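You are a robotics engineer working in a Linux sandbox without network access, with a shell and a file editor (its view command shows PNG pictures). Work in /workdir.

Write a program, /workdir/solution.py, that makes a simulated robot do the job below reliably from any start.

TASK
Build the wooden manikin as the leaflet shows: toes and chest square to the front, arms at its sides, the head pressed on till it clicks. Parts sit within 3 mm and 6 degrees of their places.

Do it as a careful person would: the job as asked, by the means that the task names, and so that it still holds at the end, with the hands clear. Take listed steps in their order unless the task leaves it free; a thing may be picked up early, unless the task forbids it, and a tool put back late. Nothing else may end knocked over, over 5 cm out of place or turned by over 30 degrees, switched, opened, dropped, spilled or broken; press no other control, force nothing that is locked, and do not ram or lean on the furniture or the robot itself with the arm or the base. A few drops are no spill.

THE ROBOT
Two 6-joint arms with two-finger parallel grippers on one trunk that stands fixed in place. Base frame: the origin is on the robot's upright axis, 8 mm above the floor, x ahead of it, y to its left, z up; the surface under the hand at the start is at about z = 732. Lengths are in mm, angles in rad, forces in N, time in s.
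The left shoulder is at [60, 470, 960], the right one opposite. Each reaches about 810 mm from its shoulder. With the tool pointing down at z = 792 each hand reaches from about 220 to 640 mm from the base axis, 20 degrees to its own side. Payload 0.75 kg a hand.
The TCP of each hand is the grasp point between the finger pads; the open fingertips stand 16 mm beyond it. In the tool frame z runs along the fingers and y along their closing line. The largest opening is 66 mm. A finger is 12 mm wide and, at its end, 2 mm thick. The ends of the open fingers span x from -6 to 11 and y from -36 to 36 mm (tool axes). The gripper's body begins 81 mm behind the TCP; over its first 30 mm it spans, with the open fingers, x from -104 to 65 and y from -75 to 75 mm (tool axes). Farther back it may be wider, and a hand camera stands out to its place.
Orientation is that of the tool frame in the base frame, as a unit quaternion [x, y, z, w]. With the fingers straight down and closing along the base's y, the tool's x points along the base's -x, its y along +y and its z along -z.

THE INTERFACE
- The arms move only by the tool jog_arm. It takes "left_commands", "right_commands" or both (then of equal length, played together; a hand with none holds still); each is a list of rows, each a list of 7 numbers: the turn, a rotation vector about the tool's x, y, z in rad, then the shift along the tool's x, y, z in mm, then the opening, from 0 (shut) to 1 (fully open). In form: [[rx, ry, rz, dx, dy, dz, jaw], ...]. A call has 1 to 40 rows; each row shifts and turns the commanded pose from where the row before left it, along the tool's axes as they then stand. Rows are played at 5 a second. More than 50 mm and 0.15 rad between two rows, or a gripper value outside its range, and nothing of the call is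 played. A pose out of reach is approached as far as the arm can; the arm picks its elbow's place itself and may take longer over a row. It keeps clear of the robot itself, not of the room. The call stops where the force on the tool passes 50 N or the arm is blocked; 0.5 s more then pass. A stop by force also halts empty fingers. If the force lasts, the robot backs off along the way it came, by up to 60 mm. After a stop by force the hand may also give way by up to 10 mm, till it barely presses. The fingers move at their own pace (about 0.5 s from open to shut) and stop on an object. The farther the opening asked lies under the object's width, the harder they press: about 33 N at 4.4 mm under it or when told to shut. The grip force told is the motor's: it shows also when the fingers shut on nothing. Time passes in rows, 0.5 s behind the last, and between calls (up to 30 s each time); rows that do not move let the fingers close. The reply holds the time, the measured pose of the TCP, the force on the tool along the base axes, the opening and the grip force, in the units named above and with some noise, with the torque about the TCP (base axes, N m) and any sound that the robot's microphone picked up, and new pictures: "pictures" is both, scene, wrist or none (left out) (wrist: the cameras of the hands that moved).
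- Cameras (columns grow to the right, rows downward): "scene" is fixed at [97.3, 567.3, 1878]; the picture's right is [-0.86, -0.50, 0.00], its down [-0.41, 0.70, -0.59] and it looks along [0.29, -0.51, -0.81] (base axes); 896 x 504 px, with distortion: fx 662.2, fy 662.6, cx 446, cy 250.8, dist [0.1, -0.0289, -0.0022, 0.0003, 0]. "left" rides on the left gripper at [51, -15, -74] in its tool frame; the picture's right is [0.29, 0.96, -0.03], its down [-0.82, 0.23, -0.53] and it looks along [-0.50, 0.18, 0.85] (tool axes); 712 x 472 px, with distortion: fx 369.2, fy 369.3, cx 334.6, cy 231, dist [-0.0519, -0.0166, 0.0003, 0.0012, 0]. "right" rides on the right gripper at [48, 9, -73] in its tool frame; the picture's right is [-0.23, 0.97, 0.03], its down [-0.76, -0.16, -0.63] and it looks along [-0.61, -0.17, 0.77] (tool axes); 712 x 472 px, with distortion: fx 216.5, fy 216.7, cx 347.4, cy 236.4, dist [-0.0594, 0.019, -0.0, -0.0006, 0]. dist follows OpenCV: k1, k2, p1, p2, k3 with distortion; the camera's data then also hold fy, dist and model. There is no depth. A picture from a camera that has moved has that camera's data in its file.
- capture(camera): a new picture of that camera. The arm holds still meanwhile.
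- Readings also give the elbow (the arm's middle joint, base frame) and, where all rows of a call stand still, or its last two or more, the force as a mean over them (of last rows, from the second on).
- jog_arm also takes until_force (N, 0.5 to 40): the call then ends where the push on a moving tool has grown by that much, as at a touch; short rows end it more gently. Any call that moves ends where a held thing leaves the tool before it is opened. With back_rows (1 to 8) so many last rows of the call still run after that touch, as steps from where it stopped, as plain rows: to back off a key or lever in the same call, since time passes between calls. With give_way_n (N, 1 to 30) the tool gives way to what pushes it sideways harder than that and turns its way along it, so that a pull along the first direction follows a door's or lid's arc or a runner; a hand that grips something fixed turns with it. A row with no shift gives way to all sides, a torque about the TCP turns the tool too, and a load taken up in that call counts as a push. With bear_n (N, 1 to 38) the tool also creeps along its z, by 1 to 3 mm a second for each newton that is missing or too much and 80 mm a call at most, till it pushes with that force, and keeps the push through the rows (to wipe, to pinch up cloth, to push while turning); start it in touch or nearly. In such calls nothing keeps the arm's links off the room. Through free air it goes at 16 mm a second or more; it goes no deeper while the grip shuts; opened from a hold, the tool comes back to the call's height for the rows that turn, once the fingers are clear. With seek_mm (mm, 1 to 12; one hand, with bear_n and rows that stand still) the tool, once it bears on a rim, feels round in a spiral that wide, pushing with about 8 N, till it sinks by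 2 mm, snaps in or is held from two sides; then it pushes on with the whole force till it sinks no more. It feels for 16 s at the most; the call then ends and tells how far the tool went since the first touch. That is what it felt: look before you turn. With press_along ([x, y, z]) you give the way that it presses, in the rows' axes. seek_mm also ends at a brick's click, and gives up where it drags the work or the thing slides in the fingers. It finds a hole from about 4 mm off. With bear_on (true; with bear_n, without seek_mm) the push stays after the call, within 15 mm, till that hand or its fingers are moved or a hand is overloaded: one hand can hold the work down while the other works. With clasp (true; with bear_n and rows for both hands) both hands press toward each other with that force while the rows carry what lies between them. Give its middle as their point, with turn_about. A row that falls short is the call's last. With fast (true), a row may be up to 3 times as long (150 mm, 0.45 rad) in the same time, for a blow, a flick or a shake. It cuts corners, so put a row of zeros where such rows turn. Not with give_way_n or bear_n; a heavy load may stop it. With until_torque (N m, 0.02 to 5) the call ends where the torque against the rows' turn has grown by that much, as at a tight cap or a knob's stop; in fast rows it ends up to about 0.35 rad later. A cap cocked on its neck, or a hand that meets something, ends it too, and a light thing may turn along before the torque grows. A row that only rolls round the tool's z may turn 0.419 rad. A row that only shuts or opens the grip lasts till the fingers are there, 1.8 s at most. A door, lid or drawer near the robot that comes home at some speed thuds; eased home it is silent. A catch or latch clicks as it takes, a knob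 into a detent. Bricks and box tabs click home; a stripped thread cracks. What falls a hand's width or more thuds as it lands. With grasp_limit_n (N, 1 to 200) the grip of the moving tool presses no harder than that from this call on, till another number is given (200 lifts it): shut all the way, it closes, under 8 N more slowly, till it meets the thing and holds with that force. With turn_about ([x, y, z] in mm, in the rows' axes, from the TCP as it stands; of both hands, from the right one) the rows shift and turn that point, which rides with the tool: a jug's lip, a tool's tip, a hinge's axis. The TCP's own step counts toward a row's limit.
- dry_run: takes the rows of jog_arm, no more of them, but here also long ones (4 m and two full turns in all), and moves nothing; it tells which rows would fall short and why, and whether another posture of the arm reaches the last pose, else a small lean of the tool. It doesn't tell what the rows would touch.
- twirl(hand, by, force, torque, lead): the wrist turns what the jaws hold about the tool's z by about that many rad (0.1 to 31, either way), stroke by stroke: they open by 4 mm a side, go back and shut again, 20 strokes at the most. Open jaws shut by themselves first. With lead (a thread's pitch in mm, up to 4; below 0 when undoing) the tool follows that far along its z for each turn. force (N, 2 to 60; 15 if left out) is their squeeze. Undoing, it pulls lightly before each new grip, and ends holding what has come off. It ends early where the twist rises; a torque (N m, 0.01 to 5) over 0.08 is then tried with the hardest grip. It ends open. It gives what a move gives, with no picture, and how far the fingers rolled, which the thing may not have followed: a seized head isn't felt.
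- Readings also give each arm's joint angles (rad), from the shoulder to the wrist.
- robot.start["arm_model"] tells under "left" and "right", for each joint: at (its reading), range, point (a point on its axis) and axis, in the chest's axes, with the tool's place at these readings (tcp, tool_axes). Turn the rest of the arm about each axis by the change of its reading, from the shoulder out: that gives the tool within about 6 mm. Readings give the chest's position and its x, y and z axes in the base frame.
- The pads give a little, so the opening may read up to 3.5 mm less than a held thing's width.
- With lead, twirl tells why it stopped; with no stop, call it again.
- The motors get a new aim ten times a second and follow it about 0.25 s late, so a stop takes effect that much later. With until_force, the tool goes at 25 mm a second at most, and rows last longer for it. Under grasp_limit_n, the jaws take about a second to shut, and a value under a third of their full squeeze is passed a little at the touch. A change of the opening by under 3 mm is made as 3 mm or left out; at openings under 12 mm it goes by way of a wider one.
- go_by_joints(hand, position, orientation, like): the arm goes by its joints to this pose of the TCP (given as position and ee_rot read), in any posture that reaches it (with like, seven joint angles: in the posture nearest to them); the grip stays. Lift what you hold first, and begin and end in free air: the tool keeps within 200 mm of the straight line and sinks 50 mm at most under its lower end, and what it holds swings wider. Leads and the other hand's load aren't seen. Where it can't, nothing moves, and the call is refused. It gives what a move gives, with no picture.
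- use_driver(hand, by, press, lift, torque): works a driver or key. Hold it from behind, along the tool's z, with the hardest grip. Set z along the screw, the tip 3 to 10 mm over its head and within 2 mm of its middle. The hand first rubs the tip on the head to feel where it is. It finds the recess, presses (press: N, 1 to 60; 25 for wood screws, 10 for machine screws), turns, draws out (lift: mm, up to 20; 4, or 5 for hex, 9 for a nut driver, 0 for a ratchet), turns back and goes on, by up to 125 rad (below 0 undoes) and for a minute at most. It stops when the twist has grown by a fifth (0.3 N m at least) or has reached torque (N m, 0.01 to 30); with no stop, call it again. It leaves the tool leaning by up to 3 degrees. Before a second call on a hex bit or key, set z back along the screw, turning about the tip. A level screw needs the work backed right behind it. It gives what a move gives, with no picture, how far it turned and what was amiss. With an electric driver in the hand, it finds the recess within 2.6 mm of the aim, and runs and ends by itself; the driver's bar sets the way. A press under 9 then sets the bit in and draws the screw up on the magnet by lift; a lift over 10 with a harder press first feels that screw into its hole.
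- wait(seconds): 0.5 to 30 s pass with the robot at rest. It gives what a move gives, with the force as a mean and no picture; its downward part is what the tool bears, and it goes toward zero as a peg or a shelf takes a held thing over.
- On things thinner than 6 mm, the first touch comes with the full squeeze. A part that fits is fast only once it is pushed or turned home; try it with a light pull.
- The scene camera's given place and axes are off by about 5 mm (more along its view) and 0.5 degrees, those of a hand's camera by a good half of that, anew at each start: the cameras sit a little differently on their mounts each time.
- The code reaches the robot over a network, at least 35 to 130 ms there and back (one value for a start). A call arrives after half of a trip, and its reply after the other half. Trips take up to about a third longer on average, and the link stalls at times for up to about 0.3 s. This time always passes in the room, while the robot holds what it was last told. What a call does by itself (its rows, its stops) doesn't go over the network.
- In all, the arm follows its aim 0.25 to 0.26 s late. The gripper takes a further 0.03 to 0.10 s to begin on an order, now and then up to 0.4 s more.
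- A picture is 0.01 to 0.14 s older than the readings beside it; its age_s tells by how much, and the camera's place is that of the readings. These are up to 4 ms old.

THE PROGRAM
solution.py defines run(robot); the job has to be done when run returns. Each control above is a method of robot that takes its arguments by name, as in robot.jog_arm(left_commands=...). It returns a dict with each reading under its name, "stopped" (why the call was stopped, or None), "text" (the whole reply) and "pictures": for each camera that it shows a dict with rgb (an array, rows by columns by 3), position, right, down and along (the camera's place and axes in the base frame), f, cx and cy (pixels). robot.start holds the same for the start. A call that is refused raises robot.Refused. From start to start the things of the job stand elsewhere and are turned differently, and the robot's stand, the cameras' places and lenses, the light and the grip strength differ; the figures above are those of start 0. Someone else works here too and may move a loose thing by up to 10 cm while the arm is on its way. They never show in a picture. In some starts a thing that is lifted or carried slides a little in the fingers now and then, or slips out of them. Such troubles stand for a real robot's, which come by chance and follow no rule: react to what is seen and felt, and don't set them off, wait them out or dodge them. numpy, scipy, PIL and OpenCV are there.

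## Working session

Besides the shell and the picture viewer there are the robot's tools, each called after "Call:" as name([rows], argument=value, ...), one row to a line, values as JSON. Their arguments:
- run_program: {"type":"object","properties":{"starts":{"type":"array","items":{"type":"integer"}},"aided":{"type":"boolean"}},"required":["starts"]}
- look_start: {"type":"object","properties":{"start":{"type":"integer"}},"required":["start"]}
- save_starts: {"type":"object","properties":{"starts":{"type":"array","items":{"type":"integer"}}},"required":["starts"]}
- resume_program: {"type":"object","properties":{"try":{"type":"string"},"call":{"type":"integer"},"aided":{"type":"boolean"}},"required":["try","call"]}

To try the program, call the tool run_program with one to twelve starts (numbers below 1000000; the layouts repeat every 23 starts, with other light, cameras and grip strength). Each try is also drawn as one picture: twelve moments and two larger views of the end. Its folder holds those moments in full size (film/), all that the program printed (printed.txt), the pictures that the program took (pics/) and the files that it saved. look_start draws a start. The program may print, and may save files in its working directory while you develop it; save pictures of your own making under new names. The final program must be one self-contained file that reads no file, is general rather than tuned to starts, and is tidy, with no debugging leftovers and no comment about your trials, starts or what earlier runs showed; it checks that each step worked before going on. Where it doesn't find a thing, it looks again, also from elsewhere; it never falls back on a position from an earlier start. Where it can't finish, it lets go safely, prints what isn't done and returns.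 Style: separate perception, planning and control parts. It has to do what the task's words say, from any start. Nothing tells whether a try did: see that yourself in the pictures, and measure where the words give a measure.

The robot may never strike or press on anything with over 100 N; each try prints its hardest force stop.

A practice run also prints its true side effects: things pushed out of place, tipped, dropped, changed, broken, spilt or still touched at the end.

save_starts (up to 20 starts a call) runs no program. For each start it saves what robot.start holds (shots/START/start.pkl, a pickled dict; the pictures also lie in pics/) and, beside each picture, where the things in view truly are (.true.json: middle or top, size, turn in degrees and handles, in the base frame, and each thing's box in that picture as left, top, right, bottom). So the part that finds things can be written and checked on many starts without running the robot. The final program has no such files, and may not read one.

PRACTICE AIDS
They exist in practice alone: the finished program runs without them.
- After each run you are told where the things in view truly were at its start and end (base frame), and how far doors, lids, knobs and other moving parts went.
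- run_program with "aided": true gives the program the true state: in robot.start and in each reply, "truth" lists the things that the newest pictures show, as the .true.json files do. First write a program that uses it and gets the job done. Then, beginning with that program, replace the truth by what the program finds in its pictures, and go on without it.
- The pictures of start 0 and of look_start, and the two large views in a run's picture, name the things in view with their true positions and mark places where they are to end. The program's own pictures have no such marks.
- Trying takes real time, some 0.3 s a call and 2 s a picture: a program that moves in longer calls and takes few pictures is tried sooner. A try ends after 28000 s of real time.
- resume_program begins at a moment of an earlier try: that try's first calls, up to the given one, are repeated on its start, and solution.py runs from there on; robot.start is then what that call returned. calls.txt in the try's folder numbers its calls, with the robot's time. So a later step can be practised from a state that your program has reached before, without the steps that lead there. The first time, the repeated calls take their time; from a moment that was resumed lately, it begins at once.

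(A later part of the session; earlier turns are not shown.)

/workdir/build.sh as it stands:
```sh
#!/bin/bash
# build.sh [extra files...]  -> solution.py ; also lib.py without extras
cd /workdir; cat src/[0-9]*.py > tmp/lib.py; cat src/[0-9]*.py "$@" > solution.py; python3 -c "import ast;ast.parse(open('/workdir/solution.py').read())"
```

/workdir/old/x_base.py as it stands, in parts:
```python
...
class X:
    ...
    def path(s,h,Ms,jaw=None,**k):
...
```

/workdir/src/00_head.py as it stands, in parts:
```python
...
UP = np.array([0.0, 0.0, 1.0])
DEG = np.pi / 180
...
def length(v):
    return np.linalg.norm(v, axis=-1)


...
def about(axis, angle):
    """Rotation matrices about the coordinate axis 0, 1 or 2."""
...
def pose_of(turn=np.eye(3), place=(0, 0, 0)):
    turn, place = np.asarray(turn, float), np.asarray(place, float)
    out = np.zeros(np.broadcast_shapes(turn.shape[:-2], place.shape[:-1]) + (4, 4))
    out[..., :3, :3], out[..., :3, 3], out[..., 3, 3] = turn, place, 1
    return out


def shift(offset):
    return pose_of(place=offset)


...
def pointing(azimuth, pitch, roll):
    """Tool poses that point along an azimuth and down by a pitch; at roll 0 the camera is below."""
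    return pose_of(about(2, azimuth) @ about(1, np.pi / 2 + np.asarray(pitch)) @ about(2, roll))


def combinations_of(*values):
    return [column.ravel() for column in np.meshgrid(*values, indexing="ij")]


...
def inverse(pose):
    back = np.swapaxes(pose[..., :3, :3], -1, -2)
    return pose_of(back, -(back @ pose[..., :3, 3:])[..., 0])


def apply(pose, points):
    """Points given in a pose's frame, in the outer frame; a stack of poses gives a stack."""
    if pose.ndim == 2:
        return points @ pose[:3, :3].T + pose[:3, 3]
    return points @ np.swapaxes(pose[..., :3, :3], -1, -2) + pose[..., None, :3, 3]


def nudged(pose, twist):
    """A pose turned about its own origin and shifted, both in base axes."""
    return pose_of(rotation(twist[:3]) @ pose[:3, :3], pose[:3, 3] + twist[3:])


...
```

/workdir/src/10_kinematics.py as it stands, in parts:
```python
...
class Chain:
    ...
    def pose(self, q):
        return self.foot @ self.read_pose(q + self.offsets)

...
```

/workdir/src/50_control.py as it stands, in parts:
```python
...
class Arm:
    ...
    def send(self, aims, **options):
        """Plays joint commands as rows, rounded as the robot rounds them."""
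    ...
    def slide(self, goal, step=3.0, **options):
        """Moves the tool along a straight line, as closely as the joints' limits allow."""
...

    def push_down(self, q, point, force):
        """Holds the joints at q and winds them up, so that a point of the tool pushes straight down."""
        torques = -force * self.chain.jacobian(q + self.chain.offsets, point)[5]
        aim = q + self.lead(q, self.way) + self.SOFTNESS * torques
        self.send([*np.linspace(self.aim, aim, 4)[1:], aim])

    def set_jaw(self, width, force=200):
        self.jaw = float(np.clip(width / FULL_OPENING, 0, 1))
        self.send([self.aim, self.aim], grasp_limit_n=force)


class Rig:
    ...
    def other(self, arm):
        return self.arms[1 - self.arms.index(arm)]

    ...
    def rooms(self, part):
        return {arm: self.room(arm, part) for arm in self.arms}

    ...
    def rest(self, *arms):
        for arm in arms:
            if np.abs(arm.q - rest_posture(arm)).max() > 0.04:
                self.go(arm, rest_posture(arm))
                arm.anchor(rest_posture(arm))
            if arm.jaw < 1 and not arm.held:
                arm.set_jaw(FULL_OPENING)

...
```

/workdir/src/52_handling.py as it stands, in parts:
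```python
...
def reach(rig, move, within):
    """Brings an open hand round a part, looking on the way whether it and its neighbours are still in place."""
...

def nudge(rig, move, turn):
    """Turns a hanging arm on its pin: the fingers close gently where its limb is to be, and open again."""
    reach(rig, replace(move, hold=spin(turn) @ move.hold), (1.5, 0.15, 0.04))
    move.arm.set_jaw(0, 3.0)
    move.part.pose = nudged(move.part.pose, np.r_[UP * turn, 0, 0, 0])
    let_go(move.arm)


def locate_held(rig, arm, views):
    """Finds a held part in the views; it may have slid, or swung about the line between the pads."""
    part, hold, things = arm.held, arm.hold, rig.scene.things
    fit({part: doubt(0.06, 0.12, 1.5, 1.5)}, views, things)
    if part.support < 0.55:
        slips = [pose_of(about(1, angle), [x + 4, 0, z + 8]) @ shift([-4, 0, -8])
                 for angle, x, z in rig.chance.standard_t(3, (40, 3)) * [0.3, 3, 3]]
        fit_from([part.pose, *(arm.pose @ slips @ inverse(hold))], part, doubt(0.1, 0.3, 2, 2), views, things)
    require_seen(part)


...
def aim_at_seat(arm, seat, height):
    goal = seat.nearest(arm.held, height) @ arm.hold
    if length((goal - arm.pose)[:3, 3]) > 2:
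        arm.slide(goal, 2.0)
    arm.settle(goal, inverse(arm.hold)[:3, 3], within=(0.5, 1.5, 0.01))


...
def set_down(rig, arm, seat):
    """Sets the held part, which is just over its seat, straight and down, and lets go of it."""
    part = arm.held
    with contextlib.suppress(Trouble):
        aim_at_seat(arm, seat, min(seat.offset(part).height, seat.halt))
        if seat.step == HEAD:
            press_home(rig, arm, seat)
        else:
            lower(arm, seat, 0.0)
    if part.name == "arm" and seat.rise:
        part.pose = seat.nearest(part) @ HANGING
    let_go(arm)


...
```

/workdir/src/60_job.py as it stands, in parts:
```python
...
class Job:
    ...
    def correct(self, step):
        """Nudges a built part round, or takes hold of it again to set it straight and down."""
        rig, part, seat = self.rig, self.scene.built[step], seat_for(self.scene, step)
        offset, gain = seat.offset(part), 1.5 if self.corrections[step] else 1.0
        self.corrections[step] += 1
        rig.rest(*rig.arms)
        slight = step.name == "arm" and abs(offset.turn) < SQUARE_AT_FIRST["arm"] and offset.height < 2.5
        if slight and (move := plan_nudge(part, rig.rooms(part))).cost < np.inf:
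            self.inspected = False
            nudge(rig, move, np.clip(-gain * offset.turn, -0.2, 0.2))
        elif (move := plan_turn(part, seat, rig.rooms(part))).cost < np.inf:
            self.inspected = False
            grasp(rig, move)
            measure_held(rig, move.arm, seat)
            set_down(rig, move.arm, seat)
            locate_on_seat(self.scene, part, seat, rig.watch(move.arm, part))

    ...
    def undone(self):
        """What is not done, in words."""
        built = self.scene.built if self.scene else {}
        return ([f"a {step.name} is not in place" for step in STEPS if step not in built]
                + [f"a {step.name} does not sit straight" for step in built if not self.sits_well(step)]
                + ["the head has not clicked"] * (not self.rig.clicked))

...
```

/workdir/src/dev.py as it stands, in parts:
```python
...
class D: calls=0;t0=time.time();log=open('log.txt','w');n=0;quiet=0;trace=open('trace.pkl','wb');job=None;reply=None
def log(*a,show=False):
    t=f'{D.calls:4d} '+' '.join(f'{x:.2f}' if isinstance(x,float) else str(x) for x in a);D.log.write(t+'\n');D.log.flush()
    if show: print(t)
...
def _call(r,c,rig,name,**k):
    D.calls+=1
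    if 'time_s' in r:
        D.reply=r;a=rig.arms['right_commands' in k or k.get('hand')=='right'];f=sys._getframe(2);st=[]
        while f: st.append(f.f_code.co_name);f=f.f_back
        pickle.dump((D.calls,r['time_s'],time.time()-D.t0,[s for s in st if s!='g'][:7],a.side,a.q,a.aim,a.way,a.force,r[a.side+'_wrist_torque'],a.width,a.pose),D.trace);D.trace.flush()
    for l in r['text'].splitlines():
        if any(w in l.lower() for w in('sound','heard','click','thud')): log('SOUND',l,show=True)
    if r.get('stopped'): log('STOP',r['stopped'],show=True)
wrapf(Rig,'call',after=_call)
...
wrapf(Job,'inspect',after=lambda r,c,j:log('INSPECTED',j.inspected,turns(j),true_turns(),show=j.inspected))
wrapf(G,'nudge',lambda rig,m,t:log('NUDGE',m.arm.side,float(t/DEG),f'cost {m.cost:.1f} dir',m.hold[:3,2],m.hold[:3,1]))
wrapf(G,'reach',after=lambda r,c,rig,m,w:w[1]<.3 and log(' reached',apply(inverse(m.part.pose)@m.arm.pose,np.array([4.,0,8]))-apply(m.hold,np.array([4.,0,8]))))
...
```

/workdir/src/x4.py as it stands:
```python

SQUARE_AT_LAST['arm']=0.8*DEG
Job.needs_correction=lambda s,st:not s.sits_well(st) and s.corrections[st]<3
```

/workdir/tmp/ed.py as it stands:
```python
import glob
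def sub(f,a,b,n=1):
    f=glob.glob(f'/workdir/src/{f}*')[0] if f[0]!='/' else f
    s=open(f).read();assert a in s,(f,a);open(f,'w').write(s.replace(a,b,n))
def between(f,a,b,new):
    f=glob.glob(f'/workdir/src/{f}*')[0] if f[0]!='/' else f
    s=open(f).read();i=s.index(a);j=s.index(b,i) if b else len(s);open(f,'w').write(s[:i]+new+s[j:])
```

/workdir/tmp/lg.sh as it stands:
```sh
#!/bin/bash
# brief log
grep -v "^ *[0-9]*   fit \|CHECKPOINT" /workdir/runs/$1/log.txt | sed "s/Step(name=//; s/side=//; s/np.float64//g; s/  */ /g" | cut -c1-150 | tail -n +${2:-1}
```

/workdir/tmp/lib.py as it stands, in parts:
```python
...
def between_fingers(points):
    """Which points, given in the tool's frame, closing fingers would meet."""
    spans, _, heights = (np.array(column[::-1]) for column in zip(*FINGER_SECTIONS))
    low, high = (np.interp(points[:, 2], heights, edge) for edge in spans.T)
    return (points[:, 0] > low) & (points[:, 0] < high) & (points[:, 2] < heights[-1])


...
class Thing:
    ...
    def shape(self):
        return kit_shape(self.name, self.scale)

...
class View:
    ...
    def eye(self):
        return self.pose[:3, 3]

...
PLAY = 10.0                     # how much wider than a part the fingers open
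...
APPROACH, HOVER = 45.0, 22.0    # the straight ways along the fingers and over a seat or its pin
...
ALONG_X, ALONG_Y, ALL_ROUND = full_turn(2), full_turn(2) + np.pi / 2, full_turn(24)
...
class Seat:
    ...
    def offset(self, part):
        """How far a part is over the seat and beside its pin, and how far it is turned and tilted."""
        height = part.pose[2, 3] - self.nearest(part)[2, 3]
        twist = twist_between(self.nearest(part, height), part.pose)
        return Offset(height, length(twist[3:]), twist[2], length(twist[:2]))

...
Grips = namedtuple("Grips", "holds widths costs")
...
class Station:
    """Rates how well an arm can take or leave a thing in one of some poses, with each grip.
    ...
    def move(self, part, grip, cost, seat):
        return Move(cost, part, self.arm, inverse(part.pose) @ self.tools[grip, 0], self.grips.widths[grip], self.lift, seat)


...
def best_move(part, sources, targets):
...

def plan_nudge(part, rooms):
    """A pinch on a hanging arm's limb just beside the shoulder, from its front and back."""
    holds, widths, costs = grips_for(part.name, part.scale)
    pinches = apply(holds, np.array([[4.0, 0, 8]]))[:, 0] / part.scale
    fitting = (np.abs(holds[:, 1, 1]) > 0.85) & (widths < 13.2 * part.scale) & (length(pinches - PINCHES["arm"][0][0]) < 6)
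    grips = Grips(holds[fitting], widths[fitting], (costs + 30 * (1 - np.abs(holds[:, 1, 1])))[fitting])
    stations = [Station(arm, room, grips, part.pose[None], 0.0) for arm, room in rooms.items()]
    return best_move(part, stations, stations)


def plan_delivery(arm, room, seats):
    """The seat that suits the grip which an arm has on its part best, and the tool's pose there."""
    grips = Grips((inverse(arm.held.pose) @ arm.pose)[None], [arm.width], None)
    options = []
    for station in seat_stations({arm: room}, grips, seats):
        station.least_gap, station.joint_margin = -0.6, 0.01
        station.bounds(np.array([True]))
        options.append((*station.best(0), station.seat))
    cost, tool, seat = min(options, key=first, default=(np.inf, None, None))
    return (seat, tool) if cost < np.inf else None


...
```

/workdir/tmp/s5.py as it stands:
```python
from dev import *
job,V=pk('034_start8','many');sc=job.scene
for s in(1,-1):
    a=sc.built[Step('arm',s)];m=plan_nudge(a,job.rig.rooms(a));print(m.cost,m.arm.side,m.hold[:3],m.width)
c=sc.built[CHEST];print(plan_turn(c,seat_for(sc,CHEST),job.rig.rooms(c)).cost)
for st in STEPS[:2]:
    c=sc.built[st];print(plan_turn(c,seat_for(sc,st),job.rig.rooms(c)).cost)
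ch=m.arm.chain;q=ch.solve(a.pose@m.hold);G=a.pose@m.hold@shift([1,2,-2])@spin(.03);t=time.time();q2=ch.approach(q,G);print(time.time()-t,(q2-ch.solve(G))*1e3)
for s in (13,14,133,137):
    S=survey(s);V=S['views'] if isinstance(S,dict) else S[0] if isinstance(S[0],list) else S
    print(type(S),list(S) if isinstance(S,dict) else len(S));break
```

Call:
resume_program(try="031_start8", call=827, aided=true)

```text
start 8: the program ran to its end; ended at 2158 s after 363 calls; force stops 0; side effects: none; picture: runs/035_start8/film.png
truly, at the start (base frame, mm): manikin plinth middle [321.0, -92.0, 827.0], turned 113.0 degrees; manikin shin middle [459.0, 12.0, 781.0], turned 140.0 degrees; manikin thigh middle [424.0, 117.0, 782.0], turned 155.0 degrees; manikin shin middle [491.0, -83.0, 781.0], turned 93.0 degrees; manikin thigh middle [475.0, -279.0, 782.0], turned -125.0 degrees; hip block middle [350.0, 120.0, 807.0], turned 7.0 degrees; waist ball middle [272.0, 57.0, 761.0], turned -59.0 degrees; chest block middle [398.0, 201.0, 777.0], turned 83.0 degrees; manikin arm middle [463.0, 173.0, 821.0], turned -89.0 degrees; manikin arm middle [447.0, -227.0, 821.0], turned -89.0 degrees; manikin head middle [429.0, -177.0, 764.0], turned 120.0 degrees; manikin board middle [374.0, -41.0, 812.0], turned -89.0 degrees; folded teal t-shirt middle [596.0, 392.0, 793.0]
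truly, at the end (base frame, mm): manikin plinth middle [322.0, -92.0, 827.0], turned 113.0 degrees; manikin shin middle [327.0, -77.0, 799.0], turned 115.0 degrees; manikin thigh middle [326.0, -104.0, 857.0], turned 23.0 degrees; manikin shin middle [337.0, -99.0, 799.0], turned 112.0 degrees; manikin thigh middle [317.0, -81.0, 857.0], turned -105.0 degrees; hip block middle [322.0, -92.0, 940.0], turned -67.0 degrees; waist ball middle [322.0, -92.0, 926.0], turned -97.0 degrees; chest block middle [321.0, -92.0, 958.0], turned -68.0 degrees; manikin arm middle [309.0, -60.0, 918.0], turned 111.0 degrees; manikin arm middle [334.0, -123.0, 918.0], turned -65.0 degrees; manikin head middle [322.0, -92.0, 1005.0], turned -26.0 degrees; teal t-shirt middle [496.0, -486.0, 779.0], its own corners (two of the hem, then the upper outer ends) [[436.0, -484.0, 748.0], [490.0, -483.0, 748.0], [524.0, -589.0, 748.0], [452.0, -405.0, 748.0]], the middle of its top edge [580.0, -501.0, 750.0], 19% lying open; shirt basket middle [493.0, -497.0, 771.0], turned -94.0 degrees; folded teal t-shirt middle [596.0, 392.0, 793.0]; folded teal t-shirt middle [598.0, 386.0, 773.0]; folded teal t-shirt middle [601.0, 394.0, 753.0]
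 874 SOUND heard: snap
1190 INSPECTED True arm+ -2.9, arm- 0.7, chest -1.3, shin+ 3.6, shin- -0.3 TRUE arm+ -2, arm- 2, chest -1, shin+ 2, shin- -1
not done: a arm does not sit straight
1190 END 890s
```

```bash
cd /workdir && cat tmp/o1.txt; tmp/lg.sh 035_start8
```

```text
0 0.71 [ 1. -1. 10.] [ 0.   -0.    0.   -0.01 -0.03  0.01]
2 0.67 [ 4. -2. 12.] [ 0.   -0.    0.   -0.04  0.08 -0.24]
13 0.68 [ 5.  1. 10.] [-0.   -0.   -0.   -0.09  0.14  0.17]
14 0.67 [ 5. -1. 12.] [-0.   -0.    0.    0.26 -0.09 -0.21]
15 0.73 [ 4.  1. 12.] [-0.   -0.    0.   -0.21  0.06 -0.44]
16 0.76 [ 1. -1. 10.] [-0.    0.    0.    0.13 -0.    0.07]
20 0.73 [-1. -2. 10.] [-0.    0.   -0.   -0.08  0.02  0.24]
133 0.72 [ 2. -2. 10.] [ 0.    0.   -0.    0.11  0.04  0.07]
137 0.76 [ 4. -1. 11.] [-0.   -0.   -0.    0.38  0.08 -0.03]
 830 GRASP head right cost 5.0 w25.9 at [ 426. -182. 766.] dir [-0.13 -0.32 -0.94] -> 'head', 0)
 844 closed 24.20 err [0.51 0.02 0.48]
 859 measured h25.9 a1.2 turn0.0 tilt0.8 rise 12.10
 860 aimed h14.8 a0.3 turn0.0 tilt0.5
 862 lowered True h9.5 a0.6 turn-0.0 tilt0.1 [0.9 0.8 2. ]
 868 aimed h8.0 a0.7 turn0.0 tilt0.3
 874 SOUND heard: snap
 888 PLACED head 0 h-1.9 a1.8 turn-0.0 tilt1.4 282s TRUE arm+ -4, arm- 4, chest -1, shin+ 2, shin- -1
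 924 CORRECT arm 1 h0.4 a0.7 turn-5.2 tilt4.0 TRUE arm+ -4, arm- 4, chest -1, shin+ 2, shin- -1
 924 NUDGE left 5.16 cost 1.4 dir [-0.5 0. -0.87] [ 0. -1. 0.]
 940 reached [-0.23 0.19 -0.96]
 944 CORRECT arm -1 h0.4 a0.6 turn3.1 tilt3.9 TRUE arm+ -2, arm- 4, chest 0, shin+ 2, shin- -1
 947 NUDGE right -3.11 cost 1.3 dir [-0.34 0. -0.94] [-0. 1. 0.]
 963 reached [-1.02 0.09 -0.7 ]
 967 INSPECTED False arm+ 1.6, arm- -1.5, chest -1.5, shin+ 0.8, shin- -0.9 TRUE arm+ -3, arm- 3, chest -1, shin+ 2, shin- -1
1003 CORRECT arm 1 h0.1 a0.8 turn-4.6 tilt3.7 TRUE arm+ -3, arm- 3, chest -1, shin+ 2, shin- -1
1003 NUDGE left 6.84 cost 1.3 dir [-0.5 0. -0.87] [ 0. -1. 0.]
1015 reached [0.27 0.17 1.41]
1019 INSPECTED False arm+ 4.4, arm- 0.3, chest -1.6, shin+ 3.3, shin- -0.1 TRUE arm+ -1, arm- 5, chest 0, shin+ 2, shin- -1
1055 CORRECT arm -1 h0.3 a0.8 turn4.5 tilt3.9 TRUE arm+ -1, arm- 5, chest 0, shin+ 2, shin- -1
1055 NUDGE right -6.80 cost 1.3 dir [-0.34 0. -0.94] [-0. 1. 0.]
1069 reached [-0.38 0.07 -1.08]
1073 INSPECTED False arm+ -0.7, arm- -3.4, chest -0.0, shin+ 2.6, shin- 0.1 TRUE arm+ -3, arm- 1, chest -2, shin+ 2, shin- -1
1109 CORRECT arm 1 h0.5 a0.7 turn-1.4 tilt4.0 TRUE arm+ -3, arm- 1, chest -2, shin+ 2, shin- -1
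1109 NUDGE left 2.11 cost 1.4 dir [-0.5 0. -0.87] [ 0. -1. 0.]
1124 reached [ 0.16 -0.02 0.32]
1128 CORRECT arm -1 h0.2 a0.9 turn-1.4 tilt3.9 TRUE arm+ -3, arm- 1, chest -2, shin+ 2, shin- -1
1131 NUDGE right 2.03 cost 1.4 dir [-0.34 0. -0.94] [-0. 1. 0.]
1150 reached [1.27 0.82 0.2 ]
1154 INSPECTED False arm+ -0.8, arm- 0.8, chest -1.6, shin+ 1.4, shin- -0.5 TRUE arm+ -2, arm- 2, chest -1, shin+ 2, shin- -1
1190 INSPECTED True arm+ -2.9, arm- 0.7, chest -1.3, shin+ 3.6, shin- -0.3 TRUE arm+ -2, arm- 2, chest -1, shin+ 2, shin- -1
1190 END 890s
```

```bash
cd /workdir && python3 - <<'EOF'
import sys;sys.path.insert(0,'tmp')
from ed import *
between('42','def plan_nudge','def plan_delivery','''def plan_twist(part, rooms):
    """A steep pinch on a hanging arm's ball that spares its limb, with the tool's axis through the ball."""
    ball, *limb = part.shape.solids
    aside, pitch, roll = combinations_of(np.arange(-35, 36, 7) * DEG, np.arange(35, 111, 7) * DEG, ALONG_X)
    holds = shift(ball.middle) @ pose_of(about(0, aside)) @ pointing(np.pi, pitch, roll) @ shift([-1, 0, -10])
    skin = np.concatenate([solid.skin(1.2) for solid in limb])
    holds = holds[[np.abs(points[between_fingers(points), 1]).max(initial=0) < 6.8 * part.scale for points in apply(inverse(holds), skin)]]
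    wide, shut = ([Station(arm, room, Grips(holds, np.full(len(holds), width), 20 * (1 + holds[:, 2, 2])), part.pose[None], 0.0)
                   for arm, room in rooms.items()] for width in 14.7 * part.scale - np.array([0, PLAY]))
    return best_move(part, wide, shut)


''')
between('52','def nudge','def locate_held','''def twist(rig, move, turn):
    """Turns a hanging arm on its pin by rolling the wrist alone, which leaves the rest of the figure still.

    A slanting hand tilts the arm as well, so it goes in strokes that stay within the pin's play.
    """
    arm, part = move.arm, move.part
    reach(rig, move, (0.9, 0.15, 0.03))
    roll = turn / arm.pose[2, 2]
    strokes = 1 + int(abs(roll) * length(arm.pose[:2, 2]) / (3 * DEG))
    for _ in range(strokes):
        arm.set_jaw(0, 4.0)
        arm.roll(roll / strokes)
        arm.set_jaw(move.width + PLAY)
    part.pose = nudged(part.pose, np.r_[UP * turn, 0, 0, 0])
    arm.slide(arm.pose @ shift(-UP * APPROACH))


''')
sub('50','''    def push_down(self''','''    def roll(self, angle):
        """Turns the last joint and no other."""
        self.send(self.aim + np.outer(np.linspace(0, angle, 4)[1:], np.eye(6)[5]))
        self.way = np.r_[self.way[:5], np.sign(angle)]

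    def push_down(self''')
sub('52','''        aim_at_seat(arm, seat, min(seat.offset(part).height, seat.halt))
        if seat''','''        if abs(seat.offset(part).turn) > 1 * DEG or not seat.rise:
            aim_at_seat(arm, seat, min(seat.offset(part).height, seat.halt))
        if seat''')
between('60','        offset, gain = ','        elif (move := plan_turn','''        offset = seat.offset(part)
        self.corrections[step] += 1
        rig.rest(*rig.arms)
        if step.name == "arm" and offset.height < 2.5 and (move := plan_twist(part, rig.rooms(part))).cost < np.inf:
            self.inspected = False
            twist(rig, move, np.clip(-offset.turn, -0.25, 0.25))
''')
sub('60','Nudges a built','Twists a built')
sub('/workdir/src/dev.py',"'nudge',lambda rig,m,t:log('NUDGE'","'twist',lambda rig,m,t:log('TWIST'")
sub('60','f"a {step.name} is not in place"','f"{step.name} not in place"');sub('60','f"a {step.name} does not sit straight"','f"{step.name} not straight"')
EOF
grep -n "twist\b" src/[0-9]*.py | grep -v "^src/\(52\|60\)" | head -20; sed -i 's/def twist(rig/def twist_arm(rig/' src/52_handling.py; sed -i 's/            twist(rig/            twist_arm(rig/' src/60_job.py; sed -i "s/'twist',lambda/'twist_arm',lambda/" src/dev.py
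./r.sh 031_start8 827 src/x4.py; sed -i 's/plan_nudge/plan_twist/; /^for s in (13/,$d' tmp/s5.py; python3 tmp/s5.py | head -6
```

```text
src/00_head.py:126:def nudged(pose, twist):
src/00_head.py:128:    return pose_of(rotation(twist[:3]) @ pose[:3, :3], pose[:3, 3] + twist[3:])
src/00_head.py:141:    twist = twist_between(start, end)
src/00_head.py:142:    count = max(1, int(np.ceil(max(length(twist[3:]) / step, length(twist[:3]) / turn))))
src/00_head.py:143:    return np.array([nudged(start, twist * (k + 1) / count) for k in range(count)])
src/10_kinematics.py:26:    def correct(self, offsets, twist):
src/10_kinematics.py:28:        self.foot = nudged(shift(self.shoulder), twist) @ shift(-self.shoulder)
src/42_grips.py:68:        twist = twist_between(self.nearest(part, height), part.pose)
src/42_grips.py:69:        return Offset(height, length(twist[3:]), twist[2], length(twist[:2]))
src/42_grips.py:345:def plan_twist(part, rooms):
src/50_control.py:79:            twist = twist_between(self.command, self.chain.read_pose(aim))
src/50_control.py:80:            size = max(length(twist[3:]) / self.ROW_SHIFT, length(twist[:3]) / self.ROW_TURN)
3.007754346748282 right [[ 0.97  0.   -0.22  1.28]
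 [-0.03 -0.99 -0.12  1.21]
 [-0.22  0.12 -0.97 17.23]] 14.880865360395697
3.354292527293696 right [[ 0.99  0.   -0.1   0.05]
 [-0.   -1.    0.    0.  ]
 [-0.1  -0.   -0.99 17.39]] 14.880865360395697
```

Call:
resume_program(try="031_start8", call=827, aided=true)

```text
start 8: the program ran to its end; ended at 2394 s after 488 calls; force stops 0; side effects: none; picture: runs/036_start8/film.png
truly, at the start (base frame, mm): manikin plinth middle [321.0, -92.0, 827.0], turned 113.0 degrees; manikin shin middle [459.0, 12.0, 781.0], turned 140.0 degrees; manikin thigh middle [424.0, 117.0, 782.0], turned 155.0 degrees; manikin shin middle [491.0, -83.0, 781.0], turned 93.0 degrees; manikin thigh middle [475.0, -279.0, 782.0], turned -125.0 degrees; hip block middle [350.0, 120.0, 807.0], turned 7.0 degrees; waist ball middle [272.0, 57.0, 761.0], turned -59.0 degrees; chest block middle [398.0, 201.0, 777.0], turned 83.0 degrees; manikin arm middle [463.0, 173.0, 821.0], turned -89.0 degrees; manikin arm middle [447.0, -227.0, 821.0], turned -89.0 degrees; manikin head middle [429.0, -177.0, 764.0], turned 120.0 degrees; manikin board middle [374.0, -41.0, 812.0], turned -89.0 degrees; folded teal t-shirt middle [596.0, 392.0, 793.0]
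truly, at the end (base frame, mm): manikin plinth middle [322.0, -93.0, 827.0], turned 113.0 degrees; manikin shin middle [327.0, -77.0, 799.0], turned 114.0 degrees; manikin thigh middle [326.0, -104.0, 857.0], turned 23.0 degrees; manikin shin middle [337.0, -99.0, 799.0], turned 112.0 degrees; manikin thigh middle [317.0, -81.0, 857.0], turned -105.0 degrees; hip block middle [321.0, -92.0, 940.0], turned -66.0 degrees; waist ball middle [322.0, -92.0, 926.0], turned -95.0 degrees; chest block middle [321.0, -93.0, 958.0], turned -65.0 degrees; manikin arm middle [307.0, -62.0, 918.0], turned 112.0 degrees; manikin arm middle [336.0, -123.0, 918.0], turned -59.0 degrees; manikin head middle [321.0, -92.0, 1004.0], turned -23.0 degrees; teal t-shirt middle [496.0, -486.0, 779.0], its own corners (two of the hem, then the upper outer ends) [[436.0, -484.0, 748.0], [490.0, -483.0, 748.0], [524.0, -589.0, 748.0], [452.0, -405.0, 748.0]], the middle of its top edge [580.0, -501.0, 750.0], 19% lying open; shirt basket middle [493.0, -497.0, 771.0], turned -94.0 degrees; folded teal t-shirt middle [596.0, 392.0, 793.0]; folded teal t-shirt middle [598.0, 386.0, 773.0]; folded teal t-shirt middle [601.0, 394.0, 753.0]
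 876 SOUND heard: snap
1315 INSPECTED True arm+ -1.0, arm- 7.5, chest 2.1, shin+ 1.5, shin- -0.1 TRUE arm+ -1, arm- 8, chest 2, shin+ 1, shin- -1
not done: arm not straight
1315 END 1118s
```

```bash
cd /workdir && tmp/lg.sh 036_start8
```

```text
 830 GRASP head right cost 5.0 w25.9 at [ 426. -182. 766.] dir [-0.13 -0.32 -0.94] -> 'head', 0)
 848 closed 24.20 err [-0.08 0.61 -0.61]
 863 measured h24.9 a0.8 turn-0.0 tilt0.2 rise 12.10
 866 aimed h13.4 a0.5 turn-0.0 tilt0.1
 868 lowered True h9.1 a0.7 turn-0.0 tilt0.3 [0.5 1.3 3.5]
 876 SOUND heard: snap
 890 PLACED head 0 h-1.6 a0.8 turn0.0 tilt0.4 251s TRUE arm+ -1, arm- 2, chest 0, shin+ 2, shin- -1
 926 CORRECT arm 1 h0.3 a0.8 turn-2.7 tilt4.0 TRUE arm+ -1, arm- 2, chest 0, shin+ 2, shin- -1
 926 TWIST right 2.67 cost 3.5 dir [-0.1 0. -0.99] [ 0. -1. 0.]
 939 reached [0.02 0.1 0.57]
 944 CORRECT arm -1 h0.3 a0.7 turn1.6 tilt3.9 TRUE arm+ 2, arm- 3, chest -1, shin+ 2, shin- -1
 947 TWIST right -1.58 cost 3.2 dir [-0.1 0. -0.99] [ 0. -1. -0.]
 966 reached [0.46 0.35 0.4 ]
 971 INSPECTED False arm+ 1.6, arm- 0.7, chest -1.0, shin+ 1.0, shin- -0.7 TRUE arm+ 0, arm- 1, chest -2, shin+ 2, shin- -1
1007 CORRECT arm -1 h0.3 a0.6 turn-1.0 tilt3.9 TRUE arm+ 0, arm- 1, chest -2, shin+ 2, shin- -1
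1007 TWIST right 1.04 cost 3.1 dir [-0.1 0. -0.99] [ 0. -1. -0.]
1025 reached [0.64 0.08 0.55]
1030 INSPECTED False arm+ -0.5, arm- 2.1, chest -2.9, shin+ 2.9, shin- 0.4 TRUE arm+ 0, arm- 1, chest -3, shin+ 2, shin- -1
1066 CORRECT arm -1 h0.3 a0.8 turn1.4 tilt3.9 TRUE arm+ 0, arm- 1, chest -3, shin+ 2, shin- -1
1066 TWIST right -1.38 cost 3.5 dir [-0.22 0. -0.97] [ 0. -1. -0.]
1083 reached [0.29 0.11 0.12]
1088 INSPECTED False arm+ -0.8, arm- -0.1, chest -3.0, shin+ 2.1, shin- 0.5 TRUE arm+ -1, arm- -1, chest -3, shin+ 2, shin- -1
1124 CORRECT chest 0 h-0.6 a0.5 turn-3.4 tilt0.4 TRUE arm+ -1, arm- -1, chest -3, shin+ 2, shin- -1
1124 GRASP chest left cost 1.1 w28.3 at [318. -92. 960.] dir [ 0.18 -0.47 -0.86] -> 'chest', 0)
1138 closed 27.00 err [ 1.5 -0.68 0.03]
1148 measured h-1.0 a0.6 turn-4.2 tilt1.0 rise 60.69
1152 aimed h-0.8 a0.2 turn-0.1 tilt0.8
1152 lowered True h-0.8 a0.2 turn-0.1 tilt0.8 [-1. 1.7 0.9]
1165 INSPECTED False arm+ 0.4, arm- -2.1, chest -0.3, shin+ 1.4, shin- -0.3 TRUE arm+ 3, arm- 6, chest 0, shin+ 1, shin- -1
1201 CORRECT arm 1 h0.5 a0.7 turn1.8 tilt3.8 TRUE arm+ 3, arm- 6, chest 0, shin+ 1, shin- -1
1201 TWIST right -1.77 cost 2.9 dir [-0.1 0. -0.99] [ 0. -1. 0.]
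1220 reached [-0.54 -0.09 0.16]
1225 INSPECTED False arm+ 1.4, arm- 5.5, chest 0.9, shin+ 2.8, shin- 0.5 TRUE arm+ 1, arm- 5, chest -1, shin+ 1, shin- -1
1261 CORRECT arm 1 h0.4 a0.7 turn1.9 tilt4.0 TRUE arm+ 1, arm- 5, chest -1, shin+ 1, shin- -1
1261 TWIST right -1.89 cost 2.8 dir [-0.1 0. -0.99] [ 0. -1. 0.]
1274 reached [ 0.54 -0.03 0.25]
1279 INSPECTED False arm+ 0.1, arm- 4.7, chest -0.2, shin+ 1.5, shin- -0.1 TRUE arm+ -1, arm- 8, chest 2, shin+ 1, shin- -1
1315 INSPECTED True arm+ -1.0, arm- 7.5, chest 2.1, shin+ 1.5, shin- -0.1 TRUE arm+ -1, arm- 8, chest 2, shin+ 1, shin- -1
1315 END 1118s
```

```bash
cd /workdir && python3 - <<'EOF'
import sys;sys.path.insert(0,'tmp')
from ed import *
sub('/workdir/src/dev.py',"    if r.get('stopped'): log(","    if time.time()-D.t0>3400: raise TimeoutError\n    if r.get('stopped'): log(")
EOF
./build.sh src/dev.py
```

```text
(no output)
```

Call:
run_program(starts=[14,2], aided=true)

```text
start 14: the program ran to its end; ended at 1771 s after 1066 calls; force stops 0; side effects: none; picture: runs/037_start14/film.png
truly, at the start (base frame, mm): manikin plinth middle [320.0, 32.0, 831.0], turned 84.0 degrees; manikin shin middle [530.0, -86.0, 787.0], turned 159.0 degrees; manikin thigh middle [561.0, 45.0, 788.0], turned 44.0 degrees; manikin shin middle [597.0, -209.0, 787.0], turned -95.0 degrees; manikin thigh middle [593.0, -20.0, 788.0], turned -49.0 degrees; hip block middle [343.0, -160.0, 813.0], turned 154.0 degrees; waist ball middle [479.0, -275.0, 766.0], turned 69.0 degrees; chest block middle [281.0, -233.0, 774.0], turned 3.0 degrees; manikin arm middle [563.0, 153.0, 827.0], turned -89.0 degrees; manikin arm middle [549.0, -247.0, 827.0], turned -89.0 degrees; manikin head middle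 [554.0, -152.0, 770.0], turned -55.0 degrees; manikin board middle [475.0, -62.0, 818.0], turned -89.0 degrees
truly, at the end (base frame, mm): manikin plinth middle [388.0, -31.0, 833.0], turned 85.0 degrees; manikin shin middle [401.0, -19.0, 805.0], turned 87.0 degrees; manikin thigh middle [390.0, -18.0, 863.0], turned -40.0 degrees; manikin shin middle [397.0, -48.0, 805.0], turned 62.0 degrees; manikin thigh middle [387.0, -43.0, 863.0], turned -18.0 degrees; hip block middle [388.0, -31.0, 946.0], turned 85.0 degrees; waist ball middle [388.0, -31.0, 932.0], turned -18.0 degrees; chest block middle [388.0, -31.0, 964.0], turned -94.0 degrees; manikin arm middle [386.0, -64.0, 924.0], turned -97.0 degrees; manikin arm middle [391.0, 3.0, 924.0], turned 84.0 degrees; manikin head middle [388.0, -31.0, 1010.0], turned -170.0 degrees; teal t-shirt middle [628.0, -463.0, 785.0], its own corners (two of the hem, then the upper outer ends) [[568.0, -465.0, 754.0], [621.0, -460.0, 754.0], [661.0, -564.0, 754.0], [579.0, -384.0, 754.0]], the middle of its top edge [713.0, -473.0, 756.0], 19% lying open
1016 SOUND heard: snap
1066 INSPECTED True arm+ -1.3, arm- -0.6, chest 0.7, shin+ 0.8, shin- -0.1 TRUE arm+ -1, arm- -2, chest 1, shin+ 2, shin- -23
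done: the manikin is built and its head has clicked
1066 END 1919s

start 2: the program ran to its end; ended at 1984 s after 1116 calls; force stops 0; side effects: none; picture: runs/037_start2/film.png
truly, at the start (base frame, mm): manikin plinth middle [318.0, -87.0, 824.0], turned 18.0 degrees; manikin shin middle [570.0, -83.0, 778.0], turned 115.0 degrees; manikin thigh middle [497.0, 149.0, 779.0], turned -72.0 degrees; manikin shin middle [619.0, -193.0, 747.0], turned -25.0 degrees; manikin thigh middle [473.0, -320.0, 779.0], turned -108.0 degrees; hip block middle [447.0, -21.0, 804.0], turned 105.0 degrees; waist ball middle [395.0, -178.0, 757.0], turned -111.0 degrees; chest block middle [341.0, 102.0, 774.0], turned -6.0 degrees; manikin arm middle [530.0, 132.0, 818.0], turned -90.0 degrees; manikin arm middle [510.0, -273.0, 818.0], turned -90.0 degrees; manikin head middle [496.0, -167.0, 772.0], turned -63.0 degrees; manikin board middle [438.0, -84.0, 809.0], turned -90.0 degrees; folded teal t-shirt middle [603.0, 359.0, 789.0]; folded teal t-shirt middle [607.0, 354.0, 769.0]; manikin leaflet middle [749.0, -121.0, 872.0], turned -96.0 degrees
truly, at the end (base frame, mm): manikin plinth middle [362.0, -95.0, 824.0], turned 16.0 degrees; manikin shin middle [376.0, -102.0, 796.0], turned 13.0 degrees; manikin thigh middle [351.0, -98.0, 854.0], turned -114.0 degrees; manikin shin middle [354.0, -109.0, 796.0], turned 17.0 degrees; manikin thigh middle [374.0, -91.0, 854.0], turned 79.0 degrees; hip block middle [363.0, -95.0, 939.0], turned 16.0 degrees; waist ball middle [363.0, -95.0, 925.0], turned -108.0 degrees; chest block middle [363.0, -95.0, 957.0], turned 17.0 degrees; manikin arm middle [454.0, -223.0, 756.0], turned 165.0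 degrees; manikin arm middle [331.0, -105.0, 916.0], turned -165.0 degrees; manikin head middle [335.0, 20.0, 772.0], turned -38.0 degrees; folded teal t-shirt middle [603.0, 359.0, 789.0]; folded teal t-shirt middle [607.0, 354.0, 769.0]; teal t-shirt middle [610.0, -489.0, 775.0], its own corners (two of the hem, then the upper outer ends) [[550.0, -494.0, 744.0], [603.0, -487.0, 744.0], [647.0, -589.0, 744.0], [557.0, -413.0, 744.0]], the middle of its top edge [695.0, -496.0, 746.0], 19% lying open; folded teal t-shirt middle [607.0, 362.0, 749.0]
 764 STOP stopped in row 5 (right hand): the arm was blocked; the commanded pose is now the measured one
trouble: the right arm stopped in row 5 (right hand): the arm was blocked; the commanded pose is now the measured one
 778 STOP stopped in row 5 (right hand): the arm was blocked; the commanded pose is now the measured one
trouble: the right arm stopped in row 5 (right hand): the arm was blocked; the commanded pose is now the measured one
trouble: no hand can take the arm
trouble: no hand can take the arm
trouble: no hand can take the arm
trouble: no hand can take the arm
not done: arm not in place; head not in place; the head has not clicked
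1116 END 2062s
```

```bash
cd /workdir && cat > tmp/lb.sh <<'EOF'
#!/bin/bash
# very brief log
/workdir/tmp/lg.sh $1 | awk -v a=${2:-0} -v b=${3:-99999} '$1>=a && $1<=b' | grep -v " closed \| aimed \|lowered True\| measured h[0-9.]* a[0-2]\.. turn-\?[0-3]\.. tilt[0-2]\.\| reached " | sed 's/ cost / c/; s/\. / /g; s/\.\]/]/' | cut -c1-130
EOF
chmod +x tmp/lb.sh; tmp/lb.sh 037_start14; echo; tmp/lb.sh 037_start2
```

```text
 94 FOUND arm0.64 thigh0.63 thigh0.62 waist0.63 arm0.58 shin0.63 hip0.60 head0.60 chest0.56 shin0.55
 180 FOUND arm0.66 thigh0.66 thigh0.64 waist0.64 arm0.61 shin0.63 hip0.60 head0.63 shin0.58 chest0.56
 182 GRASP plinth left c0.0 w27.3 at [333 33 766] dir [ 0.32 -0.02 -0.95] -> [ -59.41 -118.45 10 ]
 209 fit_from 41 plinth 0.63 1246
 220 measured h12.1 a5.3 turn-0.1 tilt1.4 rise 0.00
 246 GRASP plinth right c0.0 w27.3 at [358 -1 768] dir [ 0.17 -0.02 -0.98] -> [-32.94 -87.71 10 ]
 274 measured h2.3 a8.1 turn1.4 tilt1.9 rise 0.00
 299 GRASP shin right c3.7 w16.6 at [ 612 -209 794] dir [ 0.63 -0.44 -0.64] -> 'shin', -1)
 328 measured h142.4 a3.7 turn-1.9 tilt6.5 rise 131.40
 382 PLACED shin -1 h0.3 a0.4 turn3.1 tilt0.1 594s TRUE shin- 3
 383 CORRECT shin -1 h0.3 a0.4 turn3.1 tilt0.1 TRUE shin- 3
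 386 GRASP shin right c1.1 w16.6 at [388 -42 812] dir [-0.23 0.45 -0.87] -> 'shin', -1)
 436 GRASP shin left c12.2 w16.6 at [529 -95 794] dir [ 0.48 -0.6 -0.64] -> 'shin', 1)
 467 measured h146.2 a3.2 turn-0.1 tilt1.2 rise 131.40
 498 PLACED shin 1 h0.4 a0.8 turn5.4 tilt0.4 821s TRUE shin+ 5, shin- -23
 499 CORRECT shin 1 h0.4 a0.8 turn5.4 tilt0.4 TRUE shin+ 5, shin- -23
 502 GRASP shin left c1.3 w16.6 at [393 -18 812] dir [ 0 -0.5 -0.87] -> 'shin', 1)
 544 GRASP thigh right c1.4 w21.5 at [597 -19 793] dir [ 0.33 0.55 -0.77] -> 'thigh', -1)
 605 PLACED thigh -1 h-0.6 a0.9 turn0.0 tilt0.7 993s 
 608 GRASP thigh left c0.8 w21.5 at [564 46 794] dir [ 0.48 -0.13 -0.87] -> 'thigh', 1)
 666 PLACED thigh 1 h1.1 a0.5 turn0.0 tilt0.4 1087s 
 669 GRASP hip right c3.9 w30.2 at [ 347 -160 776] dir [-0.69 0.34 -0.64] -> 'hip', 0)
 724 PLACED hip 0 h0.6 a0.3 turn1.5 tilt0.3 1178s 
 727 GRASP waist right c4.7 w21.8 at [ 483 -275 766] dir [-0.16 0.03 -0.99] -> 'waist', 0)
 780 PLACED waist 0 h-0.9 a0.8 turn0.0 tilt0.3 1296s 
 783 GRASP chest right c0.8 w28.4 at [ 284 -232 775] dir [-0.09 -0.01 -1 ] -> 'chest', 0)
 840 PLACED chest 0 h-0.5 a0.3 turn-0.1 tilt0.4 1403s TRUE chest -1, shin+ 2, shin- -24
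 843 GRASP arm left c6.5 w14.9 at [567 158 879] dir [-0 -0.45 -0.89] -> 'arm', -1)
 876 fit_from 41 arm 0.51 298
 876 measured h28.4 a0.2 turn-0.9 tilt5.2 rise 16.72
 914 PLACED arm -1 h1.1 a1.2 turn1.2 tilt4.7 1550s TRUE arm- 1, chest 1, shin+ 2, shin- -24
 917 GRASP arm right c4.4 w14.9 at [ 552 -242 879] dir [ 0 -0.11 -0.99] -> 'arm', 1)
 974 PLACED arm 1 h0.7 a0.8 turn-3.1 tilt3.8 1673s TRUE arm+ -3, arm- 2, chest 0, shin+ 2, shin- -24
 977 GRASP head right c1.9 w25.9 at [ 554 -151 771] dir [ 0.43 -0.04 -0.9 ] -> 'head', 0)
1016 SOUND heard: snap
1030 PLACED head 0 h-1.0 a0.4 turn0.0 tilt0.2 1863s TRUE arm+ -1, arm- -2, chest 1, shin+ 2, shin- -23
1066 INSPECTED True arm+ -1.3, arm- -0.6, chest 0.7, shin+ 0.8, shin- -0.1 TRUE arm+ -1, arm- -2, chest 1, shin+ 2, shin- -23
1066 END 1919s

 94 FOUND waist0.62 shin0.67 thigh0.66 thigh0.70 head0.60 hip0.63 arm0.61 arm0.58 shin0.62 chest0.53
 180 FOUND waist0.70 shin0.69 thigh0.62 thigh0.69 head0.66 hip0.58 arm0.63 arm0.57 shin0.63 chest0.52
 180 GRASP plinth right c0.0 w27.6 at [321 -86 762] dir [ 0 0 -1.] -> [ 3.31 -85.74 10 ]
 213 measured h14.8 a4.1 turn-0.6 tilt1.2 rise 0.00
 240 GRASP shin right c14.5 w15.9 at [ 628 -174 752] dir [ 0.35 0.07 -0.93] -> None
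 269 GRASP shin left c4.1 w16.0 at [ 352 117 1138] dir [ 0.03 -0.48 -0.88] -> 'shin', -1)
 307 lowered False h113.2 a2.3 turn-0.3 tilt0.9 [-2.7 4.4 9.9]
 317 measured h111.6 a1.2 turn-1.1 tilt3.0 rise 133.22
 323 lowered False h12.4 a0.7 turn0.0 tilt0.2 [-1.2 -1.1 2.3]
 335 lowered False h5.4 a0.9 turn-0.1 tilt0.3 [-1.7 4.9 0.4]
 348 PLACED shin -1 h0.7 a0.8 turn-0.1 tilt0.1 583s TRUE shin- 0
 351 GRASP shin right c9.5 w16.0 at [563 -83 789] dir [-0.12 0.63 -0.77] -> 'shin', 1)
 417 PLACED shin 1 h0.5 a0.3 turn-2.3 tilt0.2 727s TRUE shin+ -4, shin- 0
 420 GRASP thigh left c1.5 w21.8 at [496 154 789] dir [ 0.48 0.14 -0.87] -> 'thigh', -1)
 481 PLACED thigh -1 h1.0 a0.8 turn-0.0 tilt0.4 822s 
 484 GRASP thigh right c0.3 w21.8 at [ 479 -315 789] dir [ 0.17 0.03 -0.99] -> 'thigh', 1)
 538 PLACED thigh 1 h0.3 a0.8 turn0.0 tilt0.5 925s 
 541 GRASP hip right c4.8 w29.7 at [449 -17 771] dir [-0.17 0.62 -0.77] -> 'hip', 0)
 578 lowered False h14.6 a1.4 turn0.1 tilt0.6 [-3.2 -2 14.6]
 588 fit_from 41 hip 0.63 458
 625 PLACED hip 0 h0.5 a0.7 turn-0.7 tilt0.4 1100s 
 628 GRASP waist right c3.0 w22.1 at [ 399 -177 761] dir [-0.01 -0 -1 ] -> 'waist', 0)
 683 PLACED waist 0 h-0.6 a0.5 turn0.0 tilt0.7 1224s 
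 686 GRASP chest right c2.5 w39.8 at [340 104 779] dir [ 0.21 0.28 -0.94] -> 'chest', 0)
 716 measured h71.5 a1.4 turn7.3 tilt0.4 rise 61.57
 742 PLACED chest 0 h-0.4 a0.4 turn1.8 tilt0.5 1349s TRUE chest 1, shin+ -3, shin- 0
 745 GRASP arm right c19.7 w12.4 at [530 142 875] dir [ 0.22 0.87 -0.45] -> ((181.08722826443991), (-105.67878640360861), 10.0)
 764 STOP stopped in row 5 (right hand): the arm was blocked; the commanded pose is now the measured one
 764 TROUBLE the right arm stopped in row 5 (right hand): the arm was blocked; the commanded pose is now the measured one fetch de
 778 STOP stopped in row 5 (right hand): the arm was blocked; the commanded pose is now the measured one
 778 TROUBLE the right arm stopped in row 5 (right hand): the arm was blocked; the commanded pose is now the measured one deliver 
 845 FOUND head0.63 arm0.64 arm0.51
 845 GRASP arm right c0.9 w12.5 at [ 519 -274 876] dir [ 0.01 0.25 -0.97] -> 'arm', -1)
 874 measured h28.0 a3.0 turn1.5 tilt0.3 rise 16.95
 898 PLACED arm -1 h0.7 a0.6 turn-2.1 tilt4.7 1736s TRUE arm- -1, chest 1, shin+ -3, shin- 1
 901 GRASP head right c0.0 w26.3 at [ 509 -173 781] dir [ 0.18 -0.05 -0.98] -> ((-102.1774140752183), (-99.38611282967899), 10.0)
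 953 TROUBLE no hand can take the arm fetch plan
1010 FOUND head0.63 arm0.65
1010 TROUBLE no hand can take the arm fetch plan
1064 FOUND head0.68 arm0.62
1064 TROUBLE no hand can take the arm fetch plan
1115 FOUND head0.64 arm0.65
1115 TROUBLE no hand can take the arm fetch plan
1116 END 2062s
```

```bash
cd /workdir && awk '$1>=328 && $1<=436' runs/037_start14/log.txt | sed "s/  */ /g" | cut -c1-200; grep "inspect" runs/037_start14/log.txt | sed "s/  */ /g" | cut -c1-230; cat tmp/sf.py
```

```text
 328 fit 17 locate_held rll shin s0.63 n205 r[ 3.1 5.8 -1.2] d[-4.3 2.1 1. ]
 328 fit 18 locate_on_seat rll plinth s0.61 n920 r[0. 0. 0.1] d[ 0.2 -0.2 0. ]
 328 fit 19 locate_on_seat rll shin s0.63 n203 r[ 0.2 0.2 -0.3] d[-0.2 0.3 -0.1] plinth s0.62 n918 r[-0.1 -0.3 0. ] d[ 0.1 -0.2 0.1]
 328 measured h142.4 a3.7 turn-1.9 tilt6.5 rise 131.40
 338 aimed h142.3 a0.8 turn-0.9 tilt1.0
 348 fit 20 locate_held rll shin s0.69 n222 r[0.1 0.3 0.5] d[-0.1 -0.1 0. ]
 348 fit 21 locate_on_seat rll plinth s0.65 n703 r[0. 0. 0.1] d[-0.2 0.3 -0. ]
 348 fit 22 locate_on_seat rll shin s0.69 n222 r[ 0.1 -0. -0. ] d[-0.1 0. -0.2] plinth s0.66 n703 r[-0.1 -0.1 0. ] d[ 0.1 -0.1 0. ]
 348 measured h142.2 a1.6 turn-0.5 tilt0.9 rise 131.40
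 349 aimed h134.4 a0.2 turn0.2 tilt0.2
 360 lowered True h2.7 a0.3 turn0.0 tilt0.1 [ 0.7 -0.5 2.1]
 362 fit 23 has_slipped r shin s0.59 n38 r[-0.1 -0. -0. ] d[-0.1 0.1 0.7]
 368 lowered True h0.9 a0.4 turn-0.2 tilt0.2 [-4. -5.2 8.8]
 381 fit 24 locate_on_seat rll plinth s0.63 n1231 r[0. 0. 0.2] d[-0. 0.3 0. ]
 381 fit 25 locate_on_seat rll shin s0.59 n295 r[-0.1 -0.1 3.5] d[-0.7 0.4 -0.4] plinth s0.63 n1236 r[-0.1 -0.1 0. ] d[ 0. -0.1 0.1]
 382 PLACED shin -1 h0.3 a0.4 turn3.1 tilt0.1 594s TRUE shin- 3
 383 CORRECT shin -1 h0.3 a0.4 turn3.1 tilt0.1 TRUE shin- 3
 386 GRASP shin right cost 1.1 w16.6 at [388. -42. 812.] dir [-0.23 0.45 -0.87] -> Step(name='shin', side=-1)
 393 fit 26 reach rr shin s0.57 n234 r[-0.1 0.3 1.1] d[ 0.7 0.1 -0.5]
 397 fit 27 reach rrr shin s0.57 n358 r[0.2 0.2 0.9] d[-0.4 0.1 0.4]
 401 closed 15.60 err [-0.27 -0.54 -0.92]
 411 fit 28 locate_held rll shin s0.57 n242 r[-1.2 -0.7 -3. ] d[ 0.4 -0.2 -0.1]
 411 fit 29 locate_on_seat rll plinth s0.64 n991 r[0. 0. 0.1] d[0.5 0.4 0. ]
 411 fit 30 locate_on_seat rll shin s0.52 n241 r[ 0.4 0.3 -0.5] d[-0.5 -0.6 0.7] plinth s0.66 n988 r[-0.6 -0.2 -0.1] d[ 0.1 -0. -0.1]
 411 measured h0.7 a0.3 turn1.6 tilt0.6 rise 131.40
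 420 aimed h1.2 a0.7 turn0.6 tilt1.0
 421 lowered True h0.3 a1.1 turn0.1 tilt0.4 [ 4.9 2.7 -1.7]
 433 fit 31 locate_on_seat rll plinth s0.61 n1316 r[0. 0. 0.5] d[ 0.8 1.2 -0. ]
 433 fit 32 locate_on_seat rll shin s0.58 n335 r[ 0. 0.3 -1.7] d[-0.8 -0. 0.2] plinth s0.63 n1314 r[-0.3 -0.1 0. ] d[ 0.1 -0.1 0. ]
 433 CHECKPOINT 721.00 699s cpu 63s
 436 GRASP shin left cost 12.2 w16.6 at [529. -95. 794.] dir [ 0.48 -0.6 -0.64] -> Step(name='shin', side=1)
1065 fit 124 inspect lllllrrrrr plinth s0.79 n1591 r[-0. 0.2 0.7] d[ 0.1 -0.2 0.8] shin s0.48 n637 r[-0.9 -1.8 2. ] d[ 0.1 -1.6 1.4] shin s0.57 n824 r[-0.5 -0.2 0.4] d[0. 0.5 0.5] thigh s0.49 n430 r[-0.4 0.5 1.6] d[-0.6 0.6 -0.5] 
from dev import *
# sf.py run n1 n2 ... [h=half] [k=zoom] [raw=1]
o=dict(a.split('=') for a in sys.argv if '=' in a);h=float(o.get('h',45));k=float(o.get('k',3.4));rows=[]
for n in [a for a in sys.argv[2:] if '=' not in a]:
    d,b,V,others,_=getfit(sys.argv[1],n);T=list(d)
    rows.append([cv2.resize(v.rgb[...,::-1],(400,265),interpolation=cv2.INTER_AREA) if 'raw' in o else label(overlay(v,T,c=T[0].middle+UP*float(o.get('z',0)),half=(h,h),k=k),f'{n} {v.side} {length(v.eye-T[0].middle):.0f}') for v in V])
grid(rows)
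```

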